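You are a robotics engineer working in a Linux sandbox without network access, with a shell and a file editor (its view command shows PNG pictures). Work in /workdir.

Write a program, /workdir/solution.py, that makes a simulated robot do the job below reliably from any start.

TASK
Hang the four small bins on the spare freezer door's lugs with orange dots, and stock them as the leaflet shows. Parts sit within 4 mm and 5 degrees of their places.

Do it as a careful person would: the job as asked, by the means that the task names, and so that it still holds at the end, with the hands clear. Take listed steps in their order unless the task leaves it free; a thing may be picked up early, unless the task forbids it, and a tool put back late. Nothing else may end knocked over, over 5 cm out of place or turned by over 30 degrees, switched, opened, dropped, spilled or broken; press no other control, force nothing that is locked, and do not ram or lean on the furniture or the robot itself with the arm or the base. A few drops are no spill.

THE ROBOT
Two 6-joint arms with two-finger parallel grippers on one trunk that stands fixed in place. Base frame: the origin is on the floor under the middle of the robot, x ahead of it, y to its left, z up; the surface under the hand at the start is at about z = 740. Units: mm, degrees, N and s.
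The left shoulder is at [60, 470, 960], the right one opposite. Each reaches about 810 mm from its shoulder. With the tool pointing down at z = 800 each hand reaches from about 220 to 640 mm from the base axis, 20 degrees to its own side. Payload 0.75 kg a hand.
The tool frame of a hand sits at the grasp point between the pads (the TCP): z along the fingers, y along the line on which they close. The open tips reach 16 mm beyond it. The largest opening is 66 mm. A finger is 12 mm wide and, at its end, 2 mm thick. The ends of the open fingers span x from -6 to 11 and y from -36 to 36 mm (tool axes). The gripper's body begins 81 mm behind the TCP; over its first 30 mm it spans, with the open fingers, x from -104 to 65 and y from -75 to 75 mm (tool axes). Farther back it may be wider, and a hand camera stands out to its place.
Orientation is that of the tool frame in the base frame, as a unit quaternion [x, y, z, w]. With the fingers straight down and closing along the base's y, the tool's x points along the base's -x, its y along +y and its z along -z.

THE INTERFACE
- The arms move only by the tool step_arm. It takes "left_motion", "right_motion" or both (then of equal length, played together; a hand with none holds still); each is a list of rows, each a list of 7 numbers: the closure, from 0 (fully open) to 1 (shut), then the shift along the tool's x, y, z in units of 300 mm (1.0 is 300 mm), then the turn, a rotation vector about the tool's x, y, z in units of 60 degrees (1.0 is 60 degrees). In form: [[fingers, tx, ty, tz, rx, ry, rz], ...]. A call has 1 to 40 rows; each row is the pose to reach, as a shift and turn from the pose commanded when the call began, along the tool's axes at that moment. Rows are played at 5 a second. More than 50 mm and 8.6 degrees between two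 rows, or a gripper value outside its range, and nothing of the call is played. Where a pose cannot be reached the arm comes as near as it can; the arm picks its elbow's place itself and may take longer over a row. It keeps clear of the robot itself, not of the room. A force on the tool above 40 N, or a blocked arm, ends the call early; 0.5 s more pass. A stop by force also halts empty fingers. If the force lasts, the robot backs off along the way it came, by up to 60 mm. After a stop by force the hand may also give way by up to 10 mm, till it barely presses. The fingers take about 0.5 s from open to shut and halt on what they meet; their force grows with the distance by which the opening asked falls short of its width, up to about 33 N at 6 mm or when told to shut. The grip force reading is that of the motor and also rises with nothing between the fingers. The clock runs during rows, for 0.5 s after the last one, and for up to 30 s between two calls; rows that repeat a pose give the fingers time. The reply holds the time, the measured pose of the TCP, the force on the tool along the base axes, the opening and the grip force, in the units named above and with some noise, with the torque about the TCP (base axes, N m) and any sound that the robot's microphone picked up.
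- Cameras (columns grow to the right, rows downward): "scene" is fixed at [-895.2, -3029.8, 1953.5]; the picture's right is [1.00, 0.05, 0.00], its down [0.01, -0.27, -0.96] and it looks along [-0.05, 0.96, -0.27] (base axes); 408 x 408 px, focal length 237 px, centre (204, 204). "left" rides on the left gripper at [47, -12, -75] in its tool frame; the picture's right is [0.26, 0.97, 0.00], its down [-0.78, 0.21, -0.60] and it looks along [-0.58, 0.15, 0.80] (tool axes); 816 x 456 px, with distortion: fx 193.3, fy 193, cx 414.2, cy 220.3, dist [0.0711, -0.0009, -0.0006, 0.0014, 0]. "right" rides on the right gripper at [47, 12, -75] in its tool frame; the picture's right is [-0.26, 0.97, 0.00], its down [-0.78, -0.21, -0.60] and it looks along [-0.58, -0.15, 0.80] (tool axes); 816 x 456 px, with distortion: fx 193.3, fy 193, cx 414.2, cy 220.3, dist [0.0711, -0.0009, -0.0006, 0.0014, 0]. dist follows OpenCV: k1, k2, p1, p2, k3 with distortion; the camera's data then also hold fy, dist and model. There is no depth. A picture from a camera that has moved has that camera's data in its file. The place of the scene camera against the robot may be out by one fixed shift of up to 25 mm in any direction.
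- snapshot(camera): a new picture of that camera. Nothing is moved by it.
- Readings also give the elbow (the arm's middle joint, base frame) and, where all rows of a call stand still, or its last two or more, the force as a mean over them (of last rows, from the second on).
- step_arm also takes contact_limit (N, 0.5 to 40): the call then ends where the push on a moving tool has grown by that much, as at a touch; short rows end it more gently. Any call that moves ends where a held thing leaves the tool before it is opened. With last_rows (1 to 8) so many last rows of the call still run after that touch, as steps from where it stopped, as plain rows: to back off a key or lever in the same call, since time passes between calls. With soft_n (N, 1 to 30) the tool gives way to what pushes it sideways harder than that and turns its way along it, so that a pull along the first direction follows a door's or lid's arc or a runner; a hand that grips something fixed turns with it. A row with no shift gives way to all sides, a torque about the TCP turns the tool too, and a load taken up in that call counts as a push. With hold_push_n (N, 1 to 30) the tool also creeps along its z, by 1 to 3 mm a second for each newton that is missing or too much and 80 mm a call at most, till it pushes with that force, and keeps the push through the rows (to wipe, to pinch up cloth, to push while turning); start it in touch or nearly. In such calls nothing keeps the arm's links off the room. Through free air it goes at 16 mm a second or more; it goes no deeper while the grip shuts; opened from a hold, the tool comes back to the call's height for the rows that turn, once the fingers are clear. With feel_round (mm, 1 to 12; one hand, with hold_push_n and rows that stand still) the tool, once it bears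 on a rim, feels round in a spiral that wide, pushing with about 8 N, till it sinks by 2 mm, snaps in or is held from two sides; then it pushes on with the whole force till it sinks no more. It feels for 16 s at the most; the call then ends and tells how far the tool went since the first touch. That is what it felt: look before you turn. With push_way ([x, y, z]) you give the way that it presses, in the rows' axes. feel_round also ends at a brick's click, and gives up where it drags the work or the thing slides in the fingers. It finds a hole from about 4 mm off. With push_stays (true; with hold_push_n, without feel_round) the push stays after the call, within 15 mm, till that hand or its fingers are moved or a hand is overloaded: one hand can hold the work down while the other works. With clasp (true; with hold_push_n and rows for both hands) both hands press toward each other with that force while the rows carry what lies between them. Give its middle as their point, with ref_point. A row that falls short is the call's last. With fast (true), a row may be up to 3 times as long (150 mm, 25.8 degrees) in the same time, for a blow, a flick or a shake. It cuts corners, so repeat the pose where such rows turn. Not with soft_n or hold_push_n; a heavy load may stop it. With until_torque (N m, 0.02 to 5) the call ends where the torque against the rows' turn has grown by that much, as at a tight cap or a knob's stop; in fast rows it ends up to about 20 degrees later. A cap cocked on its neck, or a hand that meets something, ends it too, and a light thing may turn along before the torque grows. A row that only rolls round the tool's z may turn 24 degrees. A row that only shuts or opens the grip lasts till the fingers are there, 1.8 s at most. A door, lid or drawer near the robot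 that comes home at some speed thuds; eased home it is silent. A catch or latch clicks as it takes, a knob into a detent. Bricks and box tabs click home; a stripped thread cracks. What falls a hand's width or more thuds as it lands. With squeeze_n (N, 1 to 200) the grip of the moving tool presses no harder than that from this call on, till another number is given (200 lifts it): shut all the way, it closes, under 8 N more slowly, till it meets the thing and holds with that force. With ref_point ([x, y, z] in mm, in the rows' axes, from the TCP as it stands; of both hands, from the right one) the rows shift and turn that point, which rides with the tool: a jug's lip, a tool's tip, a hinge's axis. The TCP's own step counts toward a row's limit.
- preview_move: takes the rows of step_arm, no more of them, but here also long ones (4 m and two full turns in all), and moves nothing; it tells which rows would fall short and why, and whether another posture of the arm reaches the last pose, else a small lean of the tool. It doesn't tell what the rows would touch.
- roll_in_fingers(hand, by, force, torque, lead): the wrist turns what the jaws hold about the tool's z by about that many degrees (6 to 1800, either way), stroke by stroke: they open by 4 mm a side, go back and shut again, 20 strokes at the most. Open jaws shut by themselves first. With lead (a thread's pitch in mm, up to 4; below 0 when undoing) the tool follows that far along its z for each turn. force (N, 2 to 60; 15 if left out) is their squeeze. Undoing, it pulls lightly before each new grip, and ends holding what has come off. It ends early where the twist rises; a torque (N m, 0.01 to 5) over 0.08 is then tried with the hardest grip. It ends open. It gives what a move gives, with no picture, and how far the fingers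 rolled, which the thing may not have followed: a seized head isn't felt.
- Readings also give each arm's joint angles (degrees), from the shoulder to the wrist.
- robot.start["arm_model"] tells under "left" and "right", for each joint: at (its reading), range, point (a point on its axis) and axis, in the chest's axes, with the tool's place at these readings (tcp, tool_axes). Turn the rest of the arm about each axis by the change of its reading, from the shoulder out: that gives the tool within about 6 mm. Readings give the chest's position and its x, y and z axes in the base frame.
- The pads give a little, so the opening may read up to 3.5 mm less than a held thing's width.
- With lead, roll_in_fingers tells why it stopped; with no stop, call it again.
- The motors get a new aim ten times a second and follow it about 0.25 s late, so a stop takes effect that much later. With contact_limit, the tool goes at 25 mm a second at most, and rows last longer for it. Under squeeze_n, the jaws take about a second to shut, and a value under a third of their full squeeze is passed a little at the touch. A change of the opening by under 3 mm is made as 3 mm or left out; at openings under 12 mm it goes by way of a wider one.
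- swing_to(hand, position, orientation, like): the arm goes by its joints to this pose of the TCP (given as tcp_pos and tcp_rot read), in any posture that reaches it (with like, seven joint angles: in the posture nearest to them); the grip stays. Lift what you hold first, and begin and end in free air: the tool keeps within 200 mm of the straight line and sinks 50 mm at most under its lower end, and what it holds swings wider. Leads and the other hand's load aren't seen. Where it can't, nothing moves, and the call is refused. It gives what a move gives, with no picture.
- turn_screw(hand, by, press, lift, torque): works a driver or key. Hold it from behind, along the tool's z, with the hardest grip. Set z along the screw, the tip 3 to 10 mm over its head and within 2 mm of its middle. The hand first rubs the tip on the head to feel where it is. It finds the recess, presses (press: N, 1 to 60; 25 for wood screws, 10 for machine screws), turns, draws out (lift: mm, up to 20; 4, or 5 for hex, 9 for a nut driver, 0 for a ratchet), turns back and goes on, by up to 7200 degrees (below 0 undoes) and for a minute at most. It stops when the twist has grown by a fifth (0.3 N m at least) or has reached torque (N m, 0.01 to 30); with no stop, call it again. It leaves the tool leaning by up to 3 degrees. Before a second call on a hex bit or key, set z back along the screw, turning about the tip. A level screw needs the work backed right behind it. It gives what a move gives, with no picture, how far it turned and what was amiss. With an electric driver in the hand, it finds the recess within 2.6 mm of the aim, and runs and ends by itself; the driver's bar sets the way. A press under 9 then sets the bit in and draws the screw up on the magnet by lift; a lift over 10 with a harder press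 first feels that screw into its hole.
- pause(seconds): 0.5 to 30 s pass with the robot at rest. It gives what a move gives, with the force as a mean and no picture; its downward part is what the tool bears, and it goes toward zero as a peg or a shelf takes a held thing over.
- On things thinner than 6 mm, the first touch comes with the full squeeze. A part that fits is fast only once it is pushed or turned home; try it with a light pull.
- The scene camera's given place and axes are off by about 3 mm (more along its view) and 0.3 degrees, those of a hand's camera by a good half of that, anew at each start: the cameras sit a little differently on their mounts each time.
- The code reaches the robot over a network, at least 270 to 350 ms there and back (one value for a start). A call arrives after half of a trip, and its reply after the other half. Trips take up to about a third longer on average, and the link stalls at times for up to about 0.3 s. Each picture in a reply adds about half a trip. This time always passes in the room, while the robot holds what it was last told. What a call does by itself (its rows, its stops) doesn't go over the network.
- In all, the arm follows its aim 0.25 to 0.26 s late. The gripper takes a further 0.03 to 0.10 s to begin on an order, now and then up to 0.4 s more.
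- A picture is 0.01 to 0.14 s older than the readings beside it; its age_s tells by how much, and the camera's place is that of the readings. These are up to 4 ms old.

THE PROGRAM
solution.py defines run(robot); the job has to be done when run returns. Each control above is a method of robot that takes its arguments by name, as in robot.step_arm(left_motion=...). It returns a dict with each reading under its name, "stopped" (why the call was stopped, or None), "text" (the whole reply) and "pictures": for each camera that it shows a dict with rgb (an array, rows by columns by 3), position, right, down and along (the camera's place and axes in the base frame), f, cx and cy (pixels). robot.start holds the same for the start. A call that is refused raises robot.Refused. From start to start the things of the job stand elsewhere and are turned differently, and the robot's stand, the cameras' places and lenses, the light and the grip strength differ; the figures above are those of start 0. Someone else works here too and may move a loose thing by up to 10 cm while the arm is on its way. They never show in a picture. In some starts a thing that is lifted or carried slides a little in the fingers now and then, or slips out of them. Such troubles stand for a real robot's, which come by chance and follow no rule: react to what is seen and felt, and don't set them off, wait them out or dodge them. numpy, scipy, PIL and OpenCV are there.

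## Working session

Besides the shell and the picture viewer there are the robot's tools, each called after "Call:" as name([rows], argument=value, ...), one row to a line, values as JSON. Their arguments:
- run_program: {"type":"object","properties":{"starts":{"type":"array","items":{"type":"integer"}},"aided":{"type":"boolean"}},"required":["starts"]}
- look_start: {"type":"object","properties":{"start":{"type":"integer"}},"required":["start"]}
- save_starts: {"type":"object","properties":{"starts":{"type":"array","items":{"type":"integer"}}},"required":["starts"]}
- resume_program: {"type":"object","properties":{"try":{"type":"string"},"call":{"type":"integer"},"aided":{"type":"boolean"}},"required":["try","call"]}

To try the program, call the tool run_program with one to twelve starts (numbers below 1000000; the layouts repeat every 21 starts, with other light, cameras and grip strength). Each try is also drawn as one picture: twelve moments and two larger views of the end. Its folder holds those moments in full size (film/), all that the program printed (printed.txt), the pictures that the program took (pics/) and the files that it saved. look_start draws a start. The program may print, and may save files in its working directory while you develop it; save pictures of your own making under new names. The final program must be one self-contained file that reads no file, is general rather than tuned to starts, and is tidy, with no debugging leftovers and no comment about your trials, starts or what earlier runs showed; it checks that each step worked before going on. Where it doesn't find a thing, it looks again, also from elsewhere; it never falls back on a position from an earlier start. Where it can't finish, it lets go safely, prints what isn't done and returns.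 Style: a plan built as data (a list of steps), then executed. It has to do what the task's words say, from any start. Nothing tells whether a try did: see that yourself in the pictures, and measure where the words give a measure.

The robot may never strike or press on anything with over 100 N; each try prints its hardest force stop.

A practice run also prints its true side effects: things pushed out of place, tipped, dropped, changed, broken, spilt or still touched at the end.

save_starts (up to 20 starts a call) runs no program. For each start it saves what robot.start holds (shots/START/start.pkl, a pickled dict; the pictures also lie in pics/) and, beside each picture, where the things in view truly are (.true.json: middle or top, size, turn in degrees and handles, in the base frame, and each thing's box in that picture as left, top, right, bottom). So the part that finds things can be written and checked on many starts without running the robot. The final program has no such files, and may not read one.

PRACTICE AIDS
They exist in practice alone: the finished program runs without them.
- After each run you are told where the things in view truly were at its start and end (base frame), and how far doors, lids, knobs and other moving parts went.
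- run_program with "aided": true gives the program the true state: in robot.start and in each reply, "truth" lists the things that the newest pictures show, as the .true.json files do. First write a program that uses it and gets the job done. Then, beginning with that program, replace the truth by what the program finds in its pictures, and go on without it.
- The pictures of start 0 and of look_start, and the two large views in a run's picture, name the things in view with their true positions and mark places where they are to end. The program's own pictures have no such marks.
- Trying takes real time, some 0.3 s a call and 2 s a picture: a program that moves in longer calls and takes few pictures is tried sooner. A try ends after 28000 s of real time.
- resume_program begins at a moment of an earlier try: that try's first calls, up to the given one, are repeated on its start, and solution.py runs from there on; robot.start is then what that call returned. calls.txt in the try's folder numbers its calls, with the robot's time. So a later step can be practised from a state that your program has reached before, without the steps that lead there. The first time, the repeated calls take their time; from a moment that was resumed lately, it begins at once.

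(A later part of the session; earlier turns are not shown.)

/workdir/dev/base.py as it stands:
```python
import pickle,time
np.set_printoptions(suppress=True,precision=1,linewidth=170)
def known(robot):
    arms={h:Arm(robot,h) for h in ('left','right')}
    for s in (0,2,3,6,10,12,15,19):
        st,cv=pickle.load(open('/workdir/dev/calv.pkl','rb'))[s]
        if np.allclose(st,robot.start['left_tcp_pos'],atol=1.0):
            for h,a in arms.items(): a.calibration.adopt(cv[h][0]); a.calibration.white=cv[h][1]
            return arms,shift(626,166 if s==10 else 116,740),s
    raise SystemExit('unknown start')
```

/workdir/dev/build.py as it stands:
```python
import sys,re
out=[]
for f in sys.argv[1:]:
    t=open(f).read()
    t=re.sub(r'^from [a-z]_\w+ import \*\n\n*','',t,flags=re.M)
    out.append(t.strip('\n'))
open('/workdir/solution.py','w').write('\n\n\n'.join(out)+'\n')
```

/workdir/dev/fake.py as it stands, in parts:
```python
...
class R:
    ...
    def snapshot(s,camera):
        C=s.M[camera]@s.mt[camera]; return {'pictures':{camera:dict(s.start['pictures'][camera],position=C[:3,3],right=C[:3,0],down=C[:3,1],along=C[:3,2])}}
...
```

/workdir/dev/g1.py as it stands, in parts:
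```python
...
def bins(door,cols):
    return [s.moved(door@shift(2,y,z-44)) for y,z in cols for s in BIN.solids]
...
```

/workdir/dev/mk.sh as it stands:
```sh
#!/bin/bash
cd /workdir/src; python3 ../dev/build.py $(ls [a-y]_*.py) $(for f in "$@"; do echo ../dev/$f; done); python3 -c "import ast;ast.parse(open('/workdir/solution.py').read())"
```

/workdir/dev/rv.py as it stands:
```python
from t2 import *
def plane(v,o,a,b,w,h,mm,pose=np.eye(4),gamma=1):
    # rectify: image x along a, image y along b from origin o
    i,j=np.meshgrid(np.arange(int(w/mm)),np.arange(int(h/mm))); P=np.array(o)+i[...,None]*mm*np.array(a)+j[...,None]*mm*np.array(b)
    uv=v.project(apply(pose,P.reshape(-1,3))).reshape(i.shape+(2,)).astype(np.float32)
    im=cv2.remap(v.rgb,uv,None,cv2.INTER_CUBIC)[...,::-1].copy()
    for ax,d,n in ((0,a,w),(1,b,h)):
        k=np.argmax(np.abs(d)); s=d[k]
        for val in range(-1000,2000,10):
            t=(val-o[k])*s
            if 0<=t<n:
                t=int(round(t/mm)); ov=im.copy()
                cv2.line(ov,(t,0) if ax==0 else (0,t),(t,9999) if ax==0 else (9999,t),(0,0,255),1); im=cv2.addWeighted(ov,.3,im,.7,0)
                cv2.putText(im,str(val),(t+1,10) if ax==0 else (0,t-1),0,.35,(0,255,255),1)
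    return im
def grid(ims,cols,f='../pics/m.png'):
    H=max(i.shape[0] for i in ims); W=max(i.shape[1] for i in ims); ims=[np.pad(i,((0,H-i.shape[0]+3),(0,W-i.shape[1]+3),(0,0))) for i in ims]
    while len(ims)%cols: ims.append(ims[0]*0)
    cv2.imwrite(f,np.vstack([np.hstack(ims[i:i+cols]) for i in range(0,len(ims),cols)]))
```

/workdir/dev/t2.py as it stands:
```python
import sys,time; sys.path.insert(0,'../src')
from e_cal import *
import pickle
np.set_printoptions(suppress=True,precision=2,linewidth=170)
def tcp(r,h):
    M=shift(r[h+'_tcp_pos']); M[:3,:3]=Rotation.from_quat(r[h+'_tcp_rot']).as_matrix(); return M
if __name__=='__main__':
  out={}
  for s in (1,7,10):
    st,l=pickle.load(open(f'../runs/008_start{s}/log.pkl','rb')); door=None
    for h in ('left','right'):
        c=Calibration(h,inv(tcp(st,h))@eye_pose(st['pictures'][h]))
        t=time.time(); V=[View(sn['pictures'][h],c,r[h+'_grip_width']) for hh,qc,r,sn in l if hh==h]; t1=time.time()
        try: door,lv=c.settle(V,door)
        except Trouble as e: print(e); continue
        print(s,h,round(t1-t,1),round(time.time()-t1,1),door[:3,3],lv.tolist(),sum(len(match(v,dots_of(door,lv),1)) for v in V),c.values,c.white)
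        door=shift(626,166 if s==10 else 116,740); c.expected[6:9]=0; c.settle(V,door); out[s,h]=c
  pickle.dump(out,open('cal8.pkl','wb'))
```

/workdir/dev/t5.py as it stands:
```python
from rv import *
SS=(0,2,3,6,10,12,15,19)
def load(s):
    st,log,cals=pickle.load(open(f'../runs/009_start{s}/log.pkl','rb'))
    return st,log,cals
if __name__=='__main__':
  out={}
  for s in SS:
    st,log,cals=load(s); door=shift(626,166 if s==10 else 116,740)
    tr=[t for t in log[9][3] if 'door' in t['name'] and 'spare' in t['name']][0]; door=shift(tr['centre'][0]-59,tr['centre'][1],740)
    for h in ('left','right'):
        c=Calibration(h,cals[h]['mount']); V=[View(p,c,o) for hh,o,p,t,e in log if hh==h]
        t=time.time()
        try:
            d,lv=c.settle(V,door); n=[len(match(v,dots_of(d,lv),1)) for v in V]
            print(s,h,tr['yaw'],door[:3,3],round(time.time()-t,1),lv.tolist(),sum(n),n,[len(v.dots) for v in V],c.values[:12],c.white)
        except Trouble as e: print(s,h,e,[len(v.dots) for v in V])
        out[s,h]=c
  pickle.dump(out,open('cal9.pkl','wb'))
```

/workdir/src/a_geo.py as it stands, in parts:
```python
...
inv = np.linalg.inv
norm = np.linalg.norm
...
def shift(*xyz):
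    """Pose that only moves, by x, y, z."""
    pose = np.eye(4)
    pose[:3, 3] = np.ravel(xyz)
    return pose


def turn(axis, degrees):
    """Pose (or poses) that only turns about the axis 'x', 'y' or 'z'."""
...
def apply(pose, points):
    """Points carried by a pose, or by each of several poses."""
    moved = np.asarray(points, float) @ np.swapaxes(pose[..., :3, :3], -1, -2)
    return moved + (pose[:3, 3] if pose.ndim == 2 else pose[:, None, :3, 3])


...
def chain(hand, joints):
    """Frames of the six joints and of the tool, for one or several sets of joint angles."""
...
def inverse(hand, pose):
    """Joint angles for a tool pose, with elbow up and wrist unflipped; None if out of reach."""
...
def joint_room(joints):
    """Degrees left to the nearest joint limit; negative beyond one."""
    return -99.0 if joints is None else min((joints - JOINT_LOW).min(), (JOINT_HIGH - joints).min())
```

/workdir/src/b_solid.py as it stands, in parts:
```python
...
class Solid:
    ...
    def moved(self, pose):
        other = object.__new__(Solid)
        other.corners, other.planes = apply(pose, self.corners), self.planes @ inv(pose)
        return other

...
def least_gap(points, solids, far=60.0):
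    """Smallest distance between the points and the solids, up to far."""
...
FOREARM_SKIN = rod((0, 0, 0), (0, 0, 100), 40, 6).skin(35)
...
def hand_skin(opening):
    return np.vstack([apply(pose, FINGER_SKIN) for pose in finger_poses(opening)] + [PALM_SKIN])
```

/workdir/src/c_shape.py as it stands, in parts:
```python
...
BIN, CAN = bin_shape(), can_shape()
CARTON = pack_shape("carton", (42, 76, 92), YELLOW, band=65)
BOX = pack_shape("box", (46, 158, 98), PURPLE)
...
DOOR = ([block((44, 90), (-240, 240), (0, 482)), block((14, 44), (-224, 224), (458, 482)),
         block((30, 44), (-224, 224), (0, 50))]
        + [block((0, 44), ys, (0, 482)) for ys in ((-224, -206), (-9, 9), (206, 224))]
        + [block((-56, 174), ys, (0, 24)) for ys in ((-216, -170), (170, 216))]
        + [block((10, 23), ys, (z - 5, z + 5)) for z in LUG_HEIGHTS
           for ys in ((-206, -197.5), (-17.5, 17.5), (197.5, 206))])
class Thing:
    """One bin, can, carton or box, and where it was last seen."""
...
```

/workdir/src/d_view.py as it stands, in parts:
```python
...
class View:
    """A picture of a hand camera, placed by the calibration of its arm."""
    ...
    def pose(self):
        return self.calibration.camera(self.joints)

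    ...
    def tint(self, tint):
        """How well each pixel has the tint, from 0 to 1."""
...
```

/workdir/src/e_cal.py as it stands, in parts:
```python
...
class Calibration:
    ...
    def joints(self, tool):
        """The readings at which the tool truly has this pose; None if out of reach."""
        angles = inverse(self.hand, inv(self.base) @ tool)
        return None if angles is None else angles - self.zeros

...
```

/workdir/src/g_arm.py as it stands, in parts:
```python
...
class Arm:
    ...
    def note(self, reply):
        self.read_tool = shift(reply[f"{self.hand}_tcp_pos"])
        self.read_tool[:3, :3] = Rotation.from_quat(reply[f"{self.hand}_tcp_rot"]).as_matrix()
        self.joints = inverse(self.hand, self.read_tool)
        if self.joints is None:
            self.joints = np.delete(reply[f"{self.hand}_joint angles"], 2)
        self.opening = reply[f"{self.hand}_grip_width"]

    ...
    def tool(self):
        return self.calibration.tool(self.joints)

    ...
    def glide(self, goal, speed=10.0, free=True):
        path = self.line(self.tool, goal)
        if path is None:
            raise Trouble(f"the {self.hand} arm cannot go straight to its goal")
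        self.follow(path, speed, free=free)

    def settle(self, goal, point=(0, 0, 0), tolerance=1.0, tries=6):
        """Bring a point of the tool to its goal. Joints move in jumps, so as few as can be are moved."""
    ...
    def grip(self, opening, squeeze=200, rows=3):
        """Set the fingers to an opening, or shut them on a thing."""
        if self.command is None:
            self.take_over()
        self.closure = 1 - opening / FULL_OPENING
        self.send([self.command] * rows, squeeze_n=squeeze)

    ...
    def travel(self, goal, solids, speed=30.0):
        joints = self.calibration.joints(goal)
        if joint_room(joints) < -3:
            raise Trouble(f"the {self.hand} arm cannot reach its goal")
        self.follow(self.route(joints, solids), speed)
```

Call:
run_program(starts=[0,3], aided=true)

```text
start 0: the program ran to its end; ended at 125 s after 43 calls; force stops 0; side effects: none; picture: runs/014_start0/film.png
truly, at the start (base frame, mm): small door bin middle [397.0, 451.0, 774.0], turned -90.0 degrees; small door bin middle [397.0, 239.0, 774.0], turned -90.0 degrees; small door bin middle [503.0, 451.0, 774.0], turned -90.0 degrees; small door bin middle [503.0, 239.0, 774.0], turned -90.0 degrees; peach nectar can middle [399.0, 35.0, 793.0], turned -110.0 degrees; peach nectar can middle [399.0, -49.0, 793.0], turned -85.0 degrees; peach nectar can middle [410.0, -142.0, 793.0], turned 116.0 degrees; lemon ice carton middle [399.0, -233.0, 790.0], turned -87.0 degrees; lemon ice carton middle [475.0, -233.0, 790.0], turned 76.0 degrees; freeze pop box middle [499.0, -35.0, 793.0], turned -88.0 degrees; blue t-shirt middle [490.0, -495.0, 779.0], its own corners (two of the hem, then the upper outer ends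) [[409.0, -490.0, 746.0], [485.0, -472.0, 745.0], [506.0, -593.0, 745.0], [429.0, -422.0, 747.0]], the middle of its top edge [582.0, -548.0, 746.0], 17% lying open; white tub middle [481.0, -505.0, 777.0], turned -90.0 degrees
truly, at the end (base frame, mm): small door bin middle [397.0, 451.0, 774.0], turned -90.0 degrees; small door bin middle [397.0, 239.0, 774.0], turned -90.0 degrees; small door bin middle [503.0, 451.0, 774.0], turned -90.0 degrees; small door bin middle [503.0, 239.0, 774.0], turned -90.0 degrees; peach nectar can middle [399.0, 35.0, 793.0], turned -110.0 degrees; peach nectar can middle [399.0, -49.0, 793.0], turned -85.0 degrees; peach nectar can middle [410.0, -142.0, 793.0], turned 116.0 degrees; lemon ice carton middle [399.0, -233.0, 790.0], turned -87.0 degrees; lemon ice carton middle [475.0, -233.0, 790.0], turned 76.0 degrees; freeze pop box middle [499.0, -35.0, 793.0], turned -88.0 degrees; spare freezer door middle [685.0, 116.0, 981.0], turned -90.0 degrees; bin tray middle [451.0, 345.0, 747.0], turned -90.0 degrees; stock tray middle [451.0, -105.0, 747.0], turned -90.0 degrees; blue t-shirt middle [490.0, -495.0, 779.0], its own corners (two of the hem, then the upper outer ends) [[409.0, -490.0, 746.0], [485.0, -472.0, 745.0], [506.0, -593.0, 745.0], [429.0, -422.0, 747.0]], the middle of its top edge [582.0, -548.0, 746.0], 17% lying open; white tub middle [481.0, -505.0, 777.0], turned -90.0 degrees
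[-0.4 -2.5  2. ] [2.6 0.7] [0.4 2.2 4.4] [2.6 1.2 0.5] creep [ 0.5 -0.6  0.4]
[ 1.8 -0.8 -1.4] [2.  0.8] [ 0.6 -0.1  1.4] [0.7] creep [-0.2  0.2  0.1]
[-0.7  0.6 -1.1] [1.] [ 0.5 -0.3  0.6] [0.6] creep [0.1 0.  0.3]
[-0.   1.3 -2.8] [1.5 1.1 0.9] [-0.7  0.1  0.3] [0.7] creep [ 0.5 -0.2  0.3]
[ 1.  -0.8  1.7] [1.4 1.2 1.7 1.1 1.7 1.5 0.9] [1.5 0.  1.2] [1.6 2.7 1.3 1.5 2.1 0.7] creep [ 0.5 -0.2  0.8]
[0.1 1.5 0.4] [1.5 2.2 1.2 1.9 2.5 2.5 0.9] [ 0.1 -0.2  1.3] [0.5] creep [ 0.1 -0.1  0.4]
[  2.   1.   6. -22.   1.  20.] [ 7.  7.  4.  1. -4. -2.]

start 3: the program ran to its end; ended at 121 s after 42 calls; force stops 0; side effects: none; picture: runs/014_start3/film.png
truly, at the start (base frame, mm): small door bin middle [397.0, 451.0, 774.0], turned -90.0 degrees; small door bin middle [397.0, 239.0, 774.0], turned -90.0 degrees; small door bin middle [503.0, 451.0, 774.0], turned -90.0 degrees; small door bin middle [503.0, 239.0, 774.0], turned -90.0 degrees; peach nectar can middle [416.0, 29.0, 793.0], turned 111.0 degrees; peach nectar can middle [391.0, -63.0, 793.0], turned -84.0 degrees; peach nectar can middle [376.0, -161.0, 793.0], turned -92.0 degrees; lemon ice carton middle [395.0, -247.0, 790.0], turned -86.0 degrees; lemon ice carton middle [488.0, -201.0, 790.0], turned 5.0 degrees; freeze pop box middle [491.0, -46.0, 793.0], turned -87.0 degrees; blue t-shirt middle [490.0, -495.0, 779.0], its own corners (two of the hem, then the upper outer ends) [[409.0, -490.0, 746.0], [485.0, -472.0, 745.0], [506.0, -593.0, 745.0], [429.0, -422.0, 747.0]], the middle of its top edge [582.0, -548.0, 746.0], 17% lying open; white tub middle [481.0, -505.0, 777.0], turned -90.0 degrees
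truly, at the end (base frame, mm): small door bin middle [397.0, 451.0, 774.0], turned -90.0 degrees; small door bin middle [397.0, 239.0, 774.0], turned -90.0 degrees; small door bin middle [503.0, 451.0, 774.0], turned -90.0 degrees; small door bin middle [503.0, 239.0, 774.0], turned -90.0 degrees; peach nectar can middle [416.0, 29.0, 793.0], turned 111.0 degrees; peach nectar can middle [391.0, -63.0, 793.0], turned -84.0 degrees; peach nectar can middle [376.0, -161.0, 793.0], turned -92.0 degrees; lemon ice carton middle [395.0, -247.0, 790.0], turned -86.0 degrees; lemon ice carton middle [488.0, -201.0, 790.0], turned 5.0 degrees; freeze pop box middle [491.0, -46.0, 793.0], turned -87.0 degrees; spare freezer door middle [685.0, 116.0, 981.0], turned -90.0 degrees; bin tray middle [451.0, 345.0, 747.0], turned -90.0 degrees; blue t-shirt middle [490.0, -495.0, 779.0], its own corners (two of the hem, then the upper outer ends) [[409.0, -490.0, 746.0], [485.0, -472.0, 745.0], [506.0, -593.0, 745.0], [429.0, -422.0, 747.0]], the middle of its top edge [582.0, -548.0, 746.0], 17% lying open; stock tray middle [445.0, -118.0, 747.0], turned -89.0 degrees; white tub middle [481.0, -505.0, 777.0], turned -90.0 degrees
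[-0.7  0.2  1.7] [0.9] [-1.7  1.4 -0.9] [2.2 1.9 1.5 1.4 1.5 0.5] creep [0.2 0.1 0.1]
[ 1.1  1.  -2. ] [1.6 1.6 1.2 0.7] [-0.4 -0.2  0. ] [0.5] creep [ 0.2 -0.1  0.4]
[1.  1.5 0.8] [1.8 1.8 0.2] [-0.2 -0.7 -1.7] [0.9] creep [-0.1 -0.1  0.4]
[-1.1 -1.8  0.5] [2.1 3.3 0.6] [-0.3 -0.2  0.9] [0.5] creep [-0.2 -0.6  0.4]
[ 1.6 -1.7  3.9] [2.6 0.6] [-0.7  0.1 -2.8] [1.1 0.6] creep [-0.1 -0.1  0.2]
[-0.7 -0.7 -1.8] [1.2 1.2 2.6 1.6 1.4 1.6 2.3] [0.3 1.2 1.1] [1.3 0.9] creep [ 0.1 -0.9  0.5]
[ -3.  12.  -4.  39.  -7. -22.] [  1.  11.  -3. -16.  10. -22.]
```

```bash
cd /workdir/dev; cat >> base.py <<'E'
NAMES={'small door bin':BIN,'peach nectar can':CAN,'lemon ice carton':CARTON,'freeze pop box':BOX}
def true_things(truth):
    out=[]
    for t in truth or []:
        if t['name'] in NAMES:
            sh=NAMES[t['name']]; th=Thing(sh,shift(t['centre'])@turn('z',t['yaw']+90)@shift(0,0,-sh.size[2]/2)); th.raw=t; out.append(th)
    return out
def peek(robot,a,shape,near,tag=''):
    sn=robot.snapshot(camera=a.hand); LOG.append((tag,a.hand,a.opening,sn['pictures'][a.hand],sn['truth']))
    ts=[t for t in true_things(sn['truth']) if t.shape is shape]
    if not ts: print(tag,'unseen'); return None
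    t=min(ts,key=lambda t:norm(t.pose[:3,3]-near[:3,3])); r=t.raw
    print(tag,r['centre'],r['yaw'],r['tilt'],{k:v for k,v in r.items() if k not in('name','centre','yaw','tilt','size','foot_top_z')},'want',apply(near,shape.middle[:3,3]),'open',a.opening); return t
LOG=[]
def cocked(shape,al,be,off,flip,extra=8):
    d,w,H=shape.size; h=d*np.tan(np.radians(al))+extra; op=d*np.cos(np.radians(al))+h*np.sin(np.radians(al))
    R=turn('y',180-al)@turn('x',be)@turn('z',flip); c=turn('y',-al)[:3,0]
    return shift(np.array([-d/2,off,H-h])+c*op/2-16*R[:3,2])@R,op
E
cat > ex7.py <<'E'
def run(robot):
    arms,door,s=known(robot); a=arms['right']
    th=min((t for t in true_things(robot.start['truth']) if t.shape is CARTON),key=lambda t:t.pose[0,3])
    for al in (20,28,35):
        G,op=cocked(CARTON,al,0,0,90); T=th.pose@G
        if joint_room(a.calibration.joints(T))<0: print('flip'); G,op=cocked(CARTON,al,0,0,-90); T=th.pose@G
        a.grip(64); a.travel(T@shift(0,0,-45),[]); a.settle(T@shift(0,0,-45),tolerance=1.5); a.glide(T); a.settle(T)
        a.grip(0,rows=5); print(al,'expect',op,'got',a.opening); hold=inv(a.tool)@th.pose
        a.glide(shift(0,0,40)@a.tool); peek(robot,a,CARTON,a.tool@hold,'lift')
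        a.glide(shift(0,0,20)@a.tool@hold@turn('y',-12)@inv(hold)); a.note(robot.pause(seconds=10)); peek(robot,a,CARTON,a.tool@hold,'tilted')
        P=th.pose@shift(-21,0,0)@turn('y',-12)@shift(21,0,0); a.glide(shift(0,0,6)@P@inv(hold)); a.settle(shift(0,0,6)@P@inv(hold),hold[:3,3]); a.glide(shift(0,0,-7)@a.tool,free=False)
        peek(robot,a,CARTON,a.tool@hold,'down')
        a.grip(64,rows=5); a.glide(a.tool@shift(0,6*np.sign(a.tool[0,1]),-8),3); a.glide(a.tool@shift(0,0,-40)); th=peek(robot,a,CARTON,th.pose,'free')
        if th.raw['tilt']>5: break
    pickle.dump(LOG,open('log.pkl','wb'))
E
./mk.sh base.py ex7.py
```

```text
(no output)
```

Call:
run_program(starts=[0], aided=true)

```text
start 0: the program crashed; ended at 34 s after 10 calls; force stops 0; side effects: lemon ice is still touched; picture: runs/015_start0/film.png
truly, at the start (base frame, mm): small door bin middle [397.0, 451.0, 774.0], turned -90.0 degrees; small door bin middle [397.0, 239.0, 774.0], turned -90.0 degrees; small door bin middle [503.0, 451.0, 774.0], turned -90.0 degrees; small door bin middle [503.0, 239.0, 774.0], turned -90.0 degrees; peach nectar can middle [399.0, 35.0, 793.0], turned -110.0 degrees; peach nectar can middle [399.0, -49.0, 793.0], turned -85.0 degrees; peach nectar can middle [410.0, -142.0, 793.0], turned 116.0 degrees; lemon ice carton middle [399.0, -233.0, 790.0], turned -87.0 degrees; lemon ice carton middle [475.0, -233.0, 790.0], turned 76.0 degrees; freeze pop box middle [499.0, -35.0, 793.0], turned -88.0 degrees; blue t-shirt middle [490.0, -495.0, 779.0], its own corners (two of the hem, then the upper outer ends) [[409.0, -490.0, 746.0], [485.0, -472.0, 745.0], [506.0, -593.0, 745.0], [429.0, -422.0, 747.0]], the middle of its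 top edge [582.0, -548.0, 746.0], 17% lying open; white tub middle [481.0, -505.0, 777.0], turned -90.0 degrees
truly, at the end (base frame, mm): small door bin middle [397.0, 451.0, 774.0], turned -90.0 degrees; small door bin middle [397.0, 239.0, 774.0], turned -90.0 degrees; small door bin middle [503.0, 451.0, 774.0], turned -90.0 degrees; small door bin middle [503.0, 239.0, 774.0], turned -90.0 degrees; peach nectar can middle [399.0, 35.0, 793.0], turned -110.0 degrees; peach nectar can middle [399.0, -49.0, 793.0], turned -85.0 degrees; peach nectar can middle [410.0, -142.0, 793.0], turned 116.0 degrees; lemon ice carton middle [393.0, -236.0, 841.0], turned -87.0 degrees; lemon ice carton middle [475.0, -233.0, 790.0], turned 76.0 degrees; freeze pop box middle [499.0, -35.0, 793.0], turned -88.0 degrees; stock tray middle [451.0, -105.0, 747.0], turned -90.0 degrees; blue t-shirt middle [490.0, -495.0, 779.0], its own corners (two of the hem, then the upper outer ends) [[409.0, -490.0, 746.0], [485.0, -472.0, 745.0], [506.0, -593.0, 745.0], [429.0, -422.0, 747.0]], the middle of its top edge [582.0, -548.0, 746.0], 17% lying open; white tub middle [481.0, -505.0, 777.0], turned -90.0 degrees
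20 expect 47.431627590593656 got 42.5
lift [403.0, -235.0, 822.0] -87.0 10 {} want [ 396.2 -235.7  825.7] open 39.2
tilted [393.0, -236.0, 841.0] -87.0 22 {} want [ 386.5 -237.2  842.4] open 39.2
Traceback (most recent call last):
  File "solution.py", line 844, in run
    P=th.pose@shift(-21,0,0)@turn('y',-12)@shift(21,0,0); a.glide(shift(0,0,6)@P@inv(hold)); a.settle(shift(0,0,6)@P@inv(hold),hold[:3,3]); a.glide(shift(0,0,-7)@a.tool,free=False)
                                                          ~~~~~~~^^^^^^^^^^^^^^^^^^^^^^^^^^
  File "solution.py", line 720, in glide
    raise Trouble(f"the {self.hand} arm cannot go straight to its goal")
<run_path>.Trouble: the right arm cannot go straight to its goal
```

```bash
cd /workdir; ls runs/015_start0/pics runs/015_start0/film; cat runs/015_start0/calls.txt | cut -c1-200; python3 - <<'E'
import cv2,glob,numpy as np
f=sorted(glob.glob('runs/015_start0/pics/*right.png'))[1:]
cv2.imwrite('pics/m.png',np.vstack([cv2.resize(cv2.imread(x)[:330,100:750],None,fx=1.6,fy=1.6) for x in f]))
E
```

```text
runs/015_start0/film:
00_0s.png
01_0s.png
02_9s.png
03_9s.png
04_14s.png
05_14s.png
06_23s.png
07_23s.png
08_34s.png
09_34s.png
10_34s.png
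11_34s.png

runs/015_start0/pics:
000_left.json
000_left.png
000_right.json
000_right.png
000_scene.json
000_scene.png
009_right.json
009_right.png
014_right.json
014_right.png
1 0.9 s swing_to
2 2.3 s step_arm
3 9.4 s step_arm
4 12.4 s step_arm
5 14.4 s step_arm
6 17.6 s step_arm
7 18.1 s snapshot
8 22.8 s step_arm
9 33.6 s pause
10 34.0 s snapshot
```

View /workdir/pics/m.png

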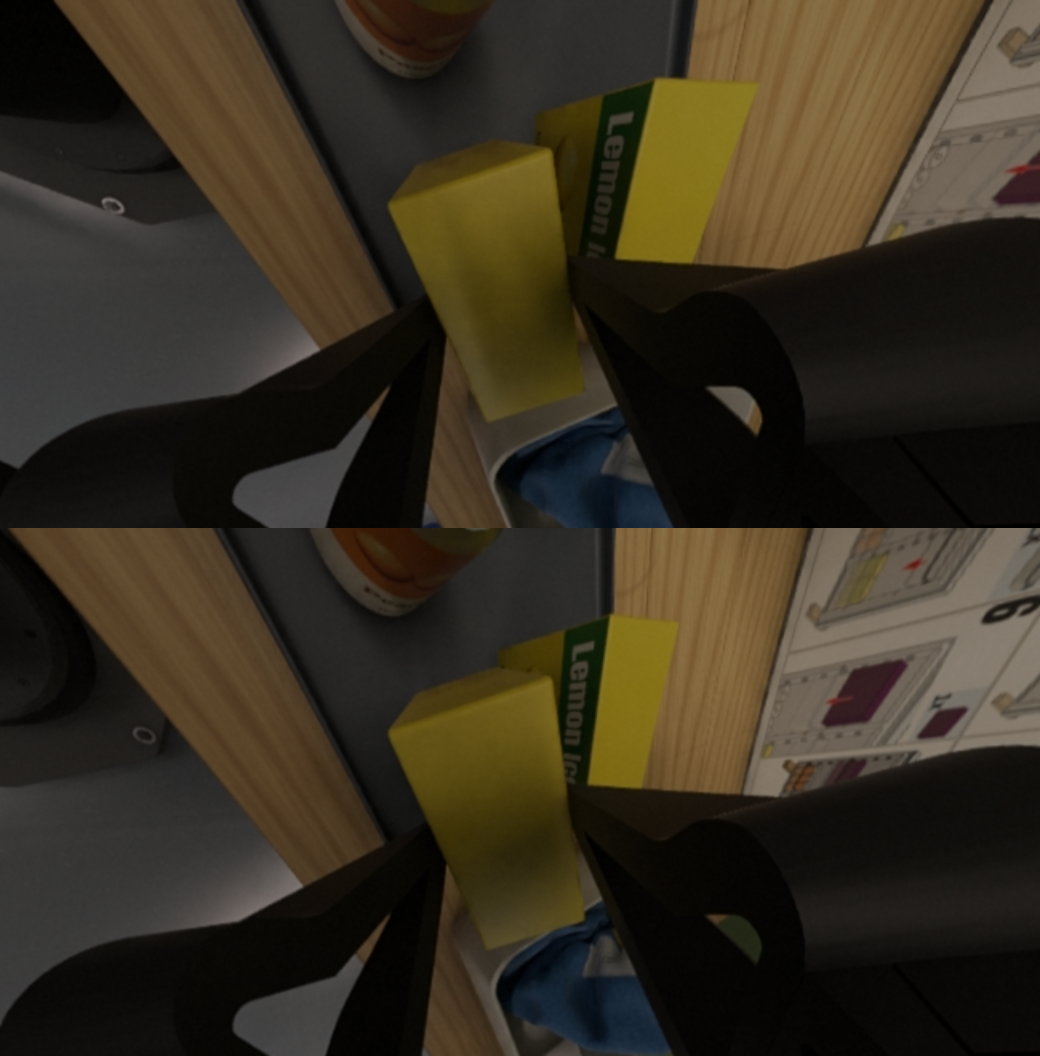

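```bash
cd /workdir/dev; cat > g2.py <<'E'
from g1 import *
def search(shape,yd,zlug,hand,doory,th,q3):
    door=shift(626,doory,740); solids=[s.moved(door) for s in DOOR]+bins(door,[(107.5,95),(-107.5,140)]+([(107.5,275),(-107.5,320)] if shape is BOX else []))
    d,w,H=shape.size
    item=door@shift(3-d/2,yd,zlug-41)@turn('y',-th)@shift(d/2,0,0)
    for al in (0,3,6,9,12,15,18,21,24,27):
        best=(-99,)
        for be in range(-70,71,5):
          for off in np.linspace(-(w/2-8),w/2-8,5):
            for flip in (90,-90):
                h=max(d*np.tan(np.radians(al))+6,16); op=d*np.cos(np.radians(al))+h*np.sin(np.radians(al))
                R=turn('y',180-al)@turn('x',be)@turn('z',flip)
                c=turn('y',-al)[:3,0]
                T=item@shift(np.array([-d/2,off,H-h])+c*op/2-16*R[:3,2])@R
                q=inverse(hand,T)
                if q is None or q[2]<q3 or joint_room(np.r_[q[:2],90,q[3:]])<0: continue
                fr=chain(hand,np.array([q])); g=least_gap(apply(fr[6],hand_skin(op+10)),solids,20); g=least_gap(apply(fr[3],FOREARM_SKIN),solids,g)
                if g>best[0]: best=(round(float(g),1),be,int(off),flip,q.round().tolist())
        if best[0]>3: return al,best
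for doory in (116,166):
  for th in (10,14):
    for hand in ('left','right'):
        for yd in (-65.5,-149.5): print(doory,th,hand,yd,search(CARTON,yd,140,hand,doory,th,20))
    print(doory,th,'box',search(BOX,107.5,275,'left',doory,th,20))
E
python3 g2.py
cat > ex7.py <<'E'
def run(robot):
    arms,door,s=known(robot); a=arms['right']
    th=min((t for t in true_things(robot.start['truth']) if t.shape is CARTON),key=lambda t:t.pose[0,3])
    for al,extra,sq in {0:[(20,8,6),(20,8,14),(30,8,6)],2:[(20,4,10),(20,4,200),(30,4,10)],12:[(20,14,10),(30,6,200),(25,6,4)]}[s]:
        G,op=cocked(CARTON,al,-25,0,90,extra); T=th.pose@G
        a.grip(64); a.travel(T@shift(0,0,-45),[]); a.settle(T@shift(0,0,-45),tolerance=1.5); a.glide(T); a.settle(T)
        a.grip(0,sq,rows=8); print('---',al,extra,sq,'expect',round(op,1),'got',a.opening); hold=inv(a.tool)@th.pose
        a.glide(shift(0,0,30)@a.tool); o=a.opening; a.note(robot.pause(seconds=10)); t=peek(robot,a,CARTON,a.tool@hold,f'lift {o}')
        hold=inv(a.tool)@t.pose@CARTON.middle@turn('y',-t.raw['tilt'])@inv(CARTON.middle)
        P=th.pose; a.glide(shift(0,0,-1)@P@inv(hold),free=False)
        a.grip(64,rows=5); a.glide(a.tool@shift(0,0,-40)); th=peek(robot,a,CARTON,th.pose,'free')
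        if th.raw['tilt']>5: break
E
./mk.sh base.py ex7.py
```

```text
116 10 left -65.5 (18, (5.5, 25, -30, -90, [38.0, 59.0, 25.0, 5.0, 59.0, 120.0]))
116 10 left -149.5 (18, (8.5, 35, 30, -90, [36.0, 59.0, 28.0, 17.0, 52.0, 112.0]))
116 10 right -65.5 (18, (3.5, -40, -30, 90, [36.0, 63.0, 22.0, 23.0, 52.0, 109.0]))
116 10 right -149.5 (21, (5.6, -25, 30, -90, [39.0, 62.0, 21.0, 2.0, 58.0, -58.0]))
116 10 box (12, (3.2, 45, -71, 90, [18.0, 36.0, 46.0, 40.0, 67.0, -86.0]))
116 14 left -65.5 (12, (5.3, 25, -30, -90, [38.0, 59.0, 24.0, 6.0, 62.0, 121.0]))
116 14 left -149.5 (12, (8.8, 35, 30, -90, [37.0, 59.0, 27.0, 18.0, 54.0, 113.0]))
116 14 right -65.5 (12, (5.5, -40, -30, 90, [36.0, 63.0, 22.0, 23.0, 54.0, 110.0]))
116 14 right -149.5 (18, (7.3, -20, 15, -90, [40.0, 56.0, 31.0, -4.0, 56.0, -54.0]))
116 14 box (0, (3.1, 35, -35, 90, [17.0, 41.0, 33.0, 29.0, 83.0, -75.0]))
166 10 left -65.5 (9, (5.6, 25, -30, -90, [32.0, 56.0, 29.0, 13.0, 67.0, 116.0]))
166 10 left -149.5 (9, (4.6, 30, 30, -90, [33.0, 60.0, 23.0, 17.0, 67.0, 115.0]))
166 10 right -65.5 None
166 10 right -149.5 None
166 10 box (12, (3.2, 45, -71, 90, [13.0, 32.0, 53.0, 42.0, 69.0, -93.0]))
166 14 left -65.5 (3, (5.3, 25, -30, -90, [32.0, 56.0, 28.0, 14.0, 69.0, 116.0]))
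166 14 left -149.5 (3, (5.6, 30, 30, -90, [33.0, 60.0, 22.0, 18.0, 69.0, 116.0]))
166 14 right -65.5 None
166 14 right -149.5 (24, (4.7, -20, -15, 90, [43.0, 56.0, 33.0, -11.0, 49.0, 130.0]))
166 14 box (0, (3.1, 35, -71, 90, [16.0, 39.0, 37.0, 30.0, 82.0, -77.0]))
```

Call:
run_program(starts=[0,2,12], aided=true)

```text
start 0: the program crashed; ended at 84 s after 29 calls; force stops 0; side effects: none; picture: runs/016_start0/film.png
truly, at the start (base frame, mm): small door bin middle [397.0, 451.0, 774.0], turned -90.0 degrees; small door bin middle [397.0, 239.0, 774.0], turned -90.0 degrees; small door bin middle [503.0, 451.0, 774.0], turned -90.0 degrees; small door bin middle [503.0, 239.0, 774.0], turned -90.0 degrees; peach nectar can middle [399.0, 35.0, 793.0], turned -110.0 degrees; peach nectar can middle [399.0, -49.0, 793.0], turned -85.0 degrees; peach nectar can middle [410.0, -142.0, 793.0], turned 116.0 degrees; lemon ice carton middle [399.0, -233.0, 790.0], turned -87.0 degrees; lemon ice carton middle [475.0, -233.0, 790.0], turned 76.0 degrees; freeze pop box middle [499.0, -35.0, 793.0], turned -88.0 degrees; blue t-shirt middle [490.0, -495.0, 779.0], its own corners (two of the hem, then the upper outer ends) [[409.0, -490.0, 746.0], [485.0, -472.0, 745.0], [506.0, -593.0, 745.0], [429.0, -422.0, 747.0]], the middle of its top edge [582.0, -548.0, 746.0], 17% lying open; white tub middle [481.0, -505.0, 777.0], turned -90.0 degrees
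truly, at the end (base frame, mm): small door bin middle [397.0, 451.0, 774.0], turned -90.0 degrees; small door bin middle [397.0, 239.0, 774.0], turned -90.0 degrees; small door bin middle [503.0, 451.0, 774.0], turned -90.0 degrees; small door bin middle [503.0, 239.0, 774.0], turned -90.0 degrees; peach nectar can middle [399.0, 35.0, 793.0], turned -110.0 degrees; peach nectar can middle [399.0, -49.0, 793.0], turned -85.0 degrees; peach nectar can middle [410.0, -142.0, 793.0], turned 116.0 degrees; lemon ice carton middle [401.0, -233.0, 790.0], turned -87.0 degrees; lemon ice carton middle [475.0, -233.0, 790.0], turned 76.0 degrees; freeze pop box middle [499.0, -35.0, 793.0], turned -88.0 degrees; stock tray middle [451.0, -105.0, 747.0], turned -90.0 degrees; blue t-shirt middle [490.0, -495.0, 779.0], its own corners (two of the hem, then the upper outer ends) [[409.0, -490.0, 746.0], [485.0, -472.0, 745.0], [506.0, -593.0, 745.0], [429.0, -422.0, 747.0]], the middle of its top edge [582.0, -548.0, 746.0], 17% lying open; white tub middle [481.0, -505.0, 777.0], turned -90.0 degrees
--- 20 8 6 expect 47.4 got 46.6
lift 42.5 [405.0, -233.0, 809.0] -87.0 9 {} want [ 397.3 -234.2  816.8] open 42.5
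free [400.0, -233.0, 790.0] -87.0 0 {} want [ 399. -233.  790.] open 64.4
--- 20 8 14 expect 47.4 got 44.8
lift 42.5 [402.0, -233.0, 815.0] -87.0 6 {} want [ 397.9 -233.8  817.3] open 42.5
free [401.0, -233.0, 790.0] -87.0 0 {} want [ 400. -233.  790.] open 63.6
Traceback (most recent call last):
  File "solution.py", line 839, in run
    a.grip(64); a.travel(T@shift(0,0,-45),[]); a.settle(T@shift(0,0,-45),tolerance=1.5); a.glide(T); a.settle(T)
                ~~~~~~~~^^^^^^^^^^^^^^^^^^^^^
  File "solution.py", line 800, in travel
    raise Trouble(f"the {self.hand} arm cannot reach its goal")
<run_path>.Trouble: the right arm cannot reach its goal

start 2: the program ran to its end; ended at 121 s after 38 calls; force stops 0; side effects: none; picture: runs/016_start2/film.png
truly, at the start (base frame, mm): small door bin middle [397.0, 451.0, 774.0], turned -90.0 degrees; small door bin middle [397.0, 239.0, 774.0], turned -90.0 degrees; small door bin middle [503.0, 451.0, 774.0], turned -90.0 degrees; small door bin middle [503.0, 239.0, 774.0], turned -90.0 degrees; peach nectar can middle [399.0, 35.0, 793.0], turned -110.0 degrees; peach nectar can middle [399.0, -49.0, 793.0], turned -85.0 degrees; peach nectar can middle [624.0, -194.0, 789.0], turned -89.0 degrees; lemon ice carton middle [399.0, -233.0, 790.0], turned -87.0 degrees; lemon ice carton middle [488.0, -234.0, 790.0], turned 29.0 degrees; freeze pop box middle [499.0, -35.0, 793.0], turned -88.0 degrees; blue t-shirt middle [490.0, -495.0, 779.0], its own corners (two of the hem, then the upper outer ends) [[409.0, -490.0, 746.0], [485.0, -472.0, 745.0], [506.0, -593.0, 745.0], [429.0, -422.0, 747.0]], the middle of its top edge [582.0, -548.0, 746.0], 17% lying open; white tub middle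 [481.0, -505.0, 777.0], turned -90.0 degrees
truly, at the end (base frame, mm): small door bin middle [397.0, 451.0, 774.0], turned -90.0 degrees; small door bin middle [397.0, 239.0, 774.0], turned -90.0 degrees; small door bin middle [503.0, 451.0, 774.0], turned -90.0 degrees; small door bin middle [503.0, 239.0, 774.0], turned -90.0 degrees; peach nectar can middle [399.0, 35.0, 793.0], turned -110.0 degrees; peach nectar can middle [399.0, -49.0, 793.0], turned -85.0 degrees; peach nectar can middle [624.0, -194.0, 789.0], turned -89.0 degrees; lemon ice carton middle [402.0, -233.0, 790.0], turned -87.0 degrees; lemon ice carton middle [488.0, -234.0, 790.0], turned 29.0 degrees; freeze pop box middle [499.0, -35.0, 793.0], turned -88.0 degrees; stock tray middle [451.0, -105.0, 747.0], turned -90.0 degrees; blue t-shirt middle [490.0, -495.0, 779.0], its own corners (two of the hem, then the upper outer ends) [[409.0, -490.0, 746.0], [485.0, -472.0, 745.0], [506.0, -593.0, 745.0], [429.0, -422.0, 747.0]], the middle of its top edge [582.0, -548.0, 746.0], 17% lying open; white tub middle [481.0, -505.0, 777.0], turned -90.0 degrees; door leaflet middle [808.0, -398.0, 873.0], turned -103.0 degrees
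--- 20 4 10 expect 46.1 got 43.3
lift 43.4 [395.0, -234.0, 815.0] -86.0 0 {} want [ 395.  -234.6  815.1] open 43.3
free [400.0, -233.0, 790.0] -87.0 0 {} want [ 399. -233.  790.] open 64.4
--- 20 4 200 expect 46.1 got 41.9
lift 41.6 [400.0, -233.0, 817.0] -87.0 2 {} want [ 398.9 -234.2  817. ] open 41.6
free [401.0, -233.0, 790.0] -87.0 0 {} want [ 400. -233.  790.] open 63.6
--- 30 4 10 expect 50.5 got 46.3
lift 43.9 [409.0, -235.0, 816.0] -87.0 10 {} want [ 400.3 -234.4  817.6] open 43.9
free [402.0, -233.0, 790.0] -87.0 0 {} want [ 401. -233.  790.] open 63.8

start 12: the program crashed; ended at 99 s after 33 calls; force stops 0; side effects: none; picture: runs/016_start12/film.png
truly, at the start (base frame, mm): small door bin middle [395.0, 442.0, 774.0], turned -90.0 degrees; small door bin middle [393.0, 230.0, 774.0], turned -90.0 degrees; small door bin middle [501.0, 441.0, 774.0], turned -90.0 degrees; small door bin middle [499.0, 229.0, 774.0], turned -90.0 degrees; peach nectar can middle [400.0, 16.0, 793.0], turned -168.0 degrees; peach nectar can middle [382.0, -78.0, 793.0], turned -90.0 degrees; peach nectar can middle [633.0, -237.0, 789.0], turned -174.0 degrees; lemon ice carton middle [378.0, -217.0, 790.0], turned 159.0 degrees; lemon ice carton middle [462.0, -268.0, 790.0], turned 75.0 degrees; freeze pop box middle [483.0, -73.0, 793.0], turned -93.0 degrees; blue t-shirt middle [490.0, -495.0, 779.0], its own corners (two of the hem, then the upper outer ends) [[409.0, -490.0, 746.0], [485.0, -472.0, 745.0], [506.0, -593.0, 745.0], [429.0, -422.0, 747.0]], the middle of its top edge [582.0, -548.0, 746.0], 17% lying open; white tub middle [481.0, -505.0, 777.0], turned -90.0 degrees; spare freezer door middle [685.0, 116.0, 981.0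], turned -90.0 degrees
truly, at the end (base frame, mm): small door bin middle [395.0, 442.0, 774.0], turned -90.0 degrees; small door bin middle [393.0, 230.0, 774.0], turned -90.0 degrees; small door bin middle [501.0, 441.0, 774.0], turned -90.0 degrees; small door bin middle [499.0, 229.0, 774.0], turned -90.0 degrees; peach nectar can middle [400.0, 16.0, 793.0], turned -168.0 degrees; peach nectar can middle [382.0, -78.0, 793.0], turned -90.0 degrees; peach nectar can middle [633.0, -237.0, 789.0], turned -174.0 degrees; lemon ice carton middle [372.0, -233.0, 792.0], turned 159.0 degrees; lemon ice carton middle [462.0, -268.0, 790.0], turned 75.0 degrees; freeze pop box middle [483.0, -73.0, 793.0], turned -93.0 degrees; stock tray middle [429.0, -138.0, 747.0], turned -95.0 degrees; blue t-shirt middle [490.0, -495.0, 779.0], its own corners (two of the hem, then the upper outer ends) [[409.0, -490.0, 746.0], [485.0, -472.0, 745.0], [506.0, -593.0, 745.0], [429.0, -422.0, 747.0]], the middle of its top edge [582.0, -548.0, 746.0], 17% lying open; white tub middle [481.0, -505.0, 777.0], turned -90.0 degrees; spare freezer door middle [685.0, 116.0, 981.0], turned -90.0 degrees
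--- 20 14 10 expect 49.5 got 47.3
lift 41.8 [373.0, -225.0, 811.0] 162.0 13 {} want [ 376.7 -217.   816.8] open 41.8
free [379.0, -216.0, 790.0] 159.0 0 {} want [ 378. -217.  790.] open 63.8
--- 30 6 200 expect 51.5 got 44.9
lift 41.2 [376.0, -224.0, 815.0] 160.0 15 {} want [ 378.4 -216.1  818.3] open 41.2
free [377.0, -222.0, 790.0] 159.0 0 {} want [ 379. -216.  790.] open 64.4
--- 25 6 4 expect 48.9 got 47.0
Traceback (most recent call last):
  File "solution.py", line 841, in run
    a.glide(shift(0,0,30)@a.tool); o=a.opening; a.note(robot.pause(seconds=10)); t=peek(robot,a,CARTON,a.tool@hold,f'lift {o}')
    ~~~~~~~^^^^^^^^^^^^^^^^^^^^^^
  File "solution.py", line 721, in glide
    self.follow(path, speed, free=free)
    ~~~~~~~~~~~^^^^^^^^^^^^^^^^^^^^^^^^
  File "solution.py", line 701, in follow
    self.send(list(rows) + [rows[-1]] * 2 + [self.lead(last, 0)])
    ~~~~~~~~~^^^^^^^^^^^^^^^^^^^^^^^^^^^^^^^^^^^^^^^^^^^^^^^^^^^^
  File "solution.py", line 681, in send
    raise Trouble(f"the {self.hand} arm was stopped: {reply['stopped']}")
<run_path>.Trouble: the right arm was stopped: stopped in row 5 (right hand): the held thing left the tool; the commanded pose is now the measured one
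```

```bash
cd /workdir/dev; cat > g2.py <<'E'
from g1 import *
def search(shape,yd,zlug,hand,doory,th,q3,offs):
    door=shift(626,doory,740); solids=[s.moved(door) for s in DOOR]+bins(door,[(107.5,95),(-107.5,140)]+([(107.5,275),(-107.5,320)] if shape is BOX else []))
    d,w,H=shape.size
    xf=max(3-d/2,-34+57*np.tan(np.radians(th)))
    item=door@shift(xf,yd,zlug-41)@turn('y',-th)@shift(d/2,0,0)
    for al in range(0,28,2):
        best=(-99,)
        for be in range(-60,61,5):
          for off in offs:
            for flip in (90,-90):
                h=max(d*np.tan(np.radians(al))+8,16); op=d*np.cos(np.radians(al))+h*np.sin(np.radians(al))
                R=turn('y',180-al)@turn('x',be)@turn('z',flip)
                c=turn('y',-al)[:3,0]
                T=item@shift(np.array([-d/2,off,H-h])+c*op/2-16*R[:3,2])@R
                q=inverse(hand,T)
                if q is None or q[2]<q3 or joint_room(np.r_[q[:2],90,q[3:]])<0: continue
                fr=chain(hand,np.array([q])); g=least_gap(apply(fr[6],hand_skin(op+10)),solids,20); g=least_gap(apply(fr[3],FOREARM_SKIN),solids,g)
                if g>best[0]: best=(round(float(g),1),be,int(off),flip,q.round().astype(int).tolist())
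        if best[0]>3: return round(float(xf+d/2-3),1),al,best
for th in (15,18,25):
  for offs in ([0],[-12,12]):
    for hand in ('left','right'):
        for yd in (-65.5,-149.5): print(th,hand,yd,search(CARTON,yd,140,hand,116,th,20,offs))
for th in (8,12,14,16): print(th,'box',search(BOX,107.5,275,'left',116,th,20,[0]))
E
python3 g2.py
```

```text
15 left -65.5 (0.0, 16, (9.6, 10, 0, -90, [41, 57, 28, -13, 65, 130]))
15 left -149.5 (0.0, 12, (6.5, 45, 0, 90, [36, 63, 24, 30, 50, -76]))
15 right -65.5 (0.0, 16, (3.5, -50, 0, -90, [37, 64, 26, 37, 44, -85]))
15 right -149.5 (0.0, 20, (6.2, -10, 0, 90, [43, 58, 27, -17, 62, 133]))
15 left -65.5 (0.0, 14, (7.4, 15, -12, 90, [40, 58, 25, -6, 65, -53]))
15 left -149.5 (0.0, 12, (8.1, 40, 12, 90, [37, 61, 27, 23, 51, -71]))
15 right -65.5 (0.0, 14, (4.5, -45, -12, -90, [37, 62, 26, 29, 47, -77]))
15 right -149.5 (0.0, 14, (3.7, -20, 12, -90, [40, 59, 24, -2, 62, -55]))
18 left -65.5 (2.5, 12, (10.1, 10, 0, -90, [41, 57, 26, -12, 67, 130]))
18 left -149.5 (2.5, 8, (7.3, 45, 0, 90, [36, 63, 23, 30, 51, -75]))
18 right -65.5 (2.5, 12, (5.1, -50, 0, -90, [37, 63, 26, 37, 44, -84]))
18 right -149.5 (2.5, 16, (8.4, -10, 0, 90, [43, 59, 26, -16, 64, 133]))
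18 left -65.5 (2.5, 10, (7.2, 15, -12, -90, [40, 59, 22, -6, 67, 127]))
18 left -149.5 (2.5, 8, (7.9, 40, 12, 90, [37, 61, 26, 24, 52, -70]))
18 right -65.5 (2.5, 10, (5.9, -45, -12, -90, [37, 63, 25, 29, 48, -76]))
18 right -149.5 (2.5, 10, (3.7, -20, 12, -90, [40, 60, 22, -1, 64, -55]))
25 left -65.5 (10.6, 4, (9.2, 10, 0, -90, [41, 58, 24, -11, 69, 130]))
25 left -149.5 (10.6, 0, (4.0, 45, 0, 90, [36, 64, 22, 30, 52, -74]))
25 right -65.5 (10.6, 4, (3.4, -50, 0, -90, [37, 64, 26, 37, 45, -83]))
25 right -149.5 (10.6, 8, (8.9, -10, 0, 90, [43, 59, 24, -15, 66, 132]))
25 left -65.5 (10.6, 2, (6.7, 15, -12, 90, [40, 61, 20, -5, 69, -53]))
25 left -149.5 (10.6, 0, (4.5, 40, 12, 90, [37, 62, 25, 24, 53, -70]))
25 right -65.5 (10.6, 2, (3.9, -45, -12, -90, [37, 63, 25, 30, 49, -75]))
25 right -149.5 (10.6, 4, (5.4, -20, 12, -90, [40, 57, 29, -2, 60, -55]))
8 box (0.0, 16, (3.5, 5, 0, -90, [26, 42, 26, -6, 88, 114]))
12 box (0.0, 12, (6.2, 30, 0, -90, [16, 29, 53, 24, 68, 97]))
14 box (0.2, 8, (4.6, 15, 0, -90, [22, 34, 40, 6, 80, 109]))
16 box (2.3, 4, (3.2, 30, 0, -90, [16, 32, 49, 25, 74, 99]))
```

```bash
cd /workdir/dev; cat > d9.py <<'E'
from t5 import *
from g_arm import *
exec(open('base.py').read())
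CAL9=pickle.load(open('cal9.pkl','rb'))
def scene(s):
    st,log,cals=load(s); V=[View(p,CAL9[s,h],o) for h,o,p,t,e in log]; seen={}
    for l in log:
        for t in true_things(l[3]): seen[tuple(t.raw['centre'])]=t
    return V,list(seen.values())
E
cat > t8.py <<'E'
from d9 import *
ims=[]
for s,k in ((0,19),(12,19),(19,19),(10,9),(19,9),(0,9),(12,10),(19,1)):
    V,T=scene(s); v=V[k]
    cols=np.array([(255,200,0),(0,120,255),(0,255,255),(0,255,0),(255,0,255)])
    m=sum(v.tint(t)[...,None]*cols[t] for t in range(5)).clip(0,255).astype(np.uint8)
    ims+=[v.rgb[:300,60:760,::-1],m[:300,60:760]]
grid([cv2.resize(i,None,fx=.7,fy=.7,interpolation=cv2.INTER_AREA) for i in ims],4)
E
python3 t8.py
```

```text
(no output)
```

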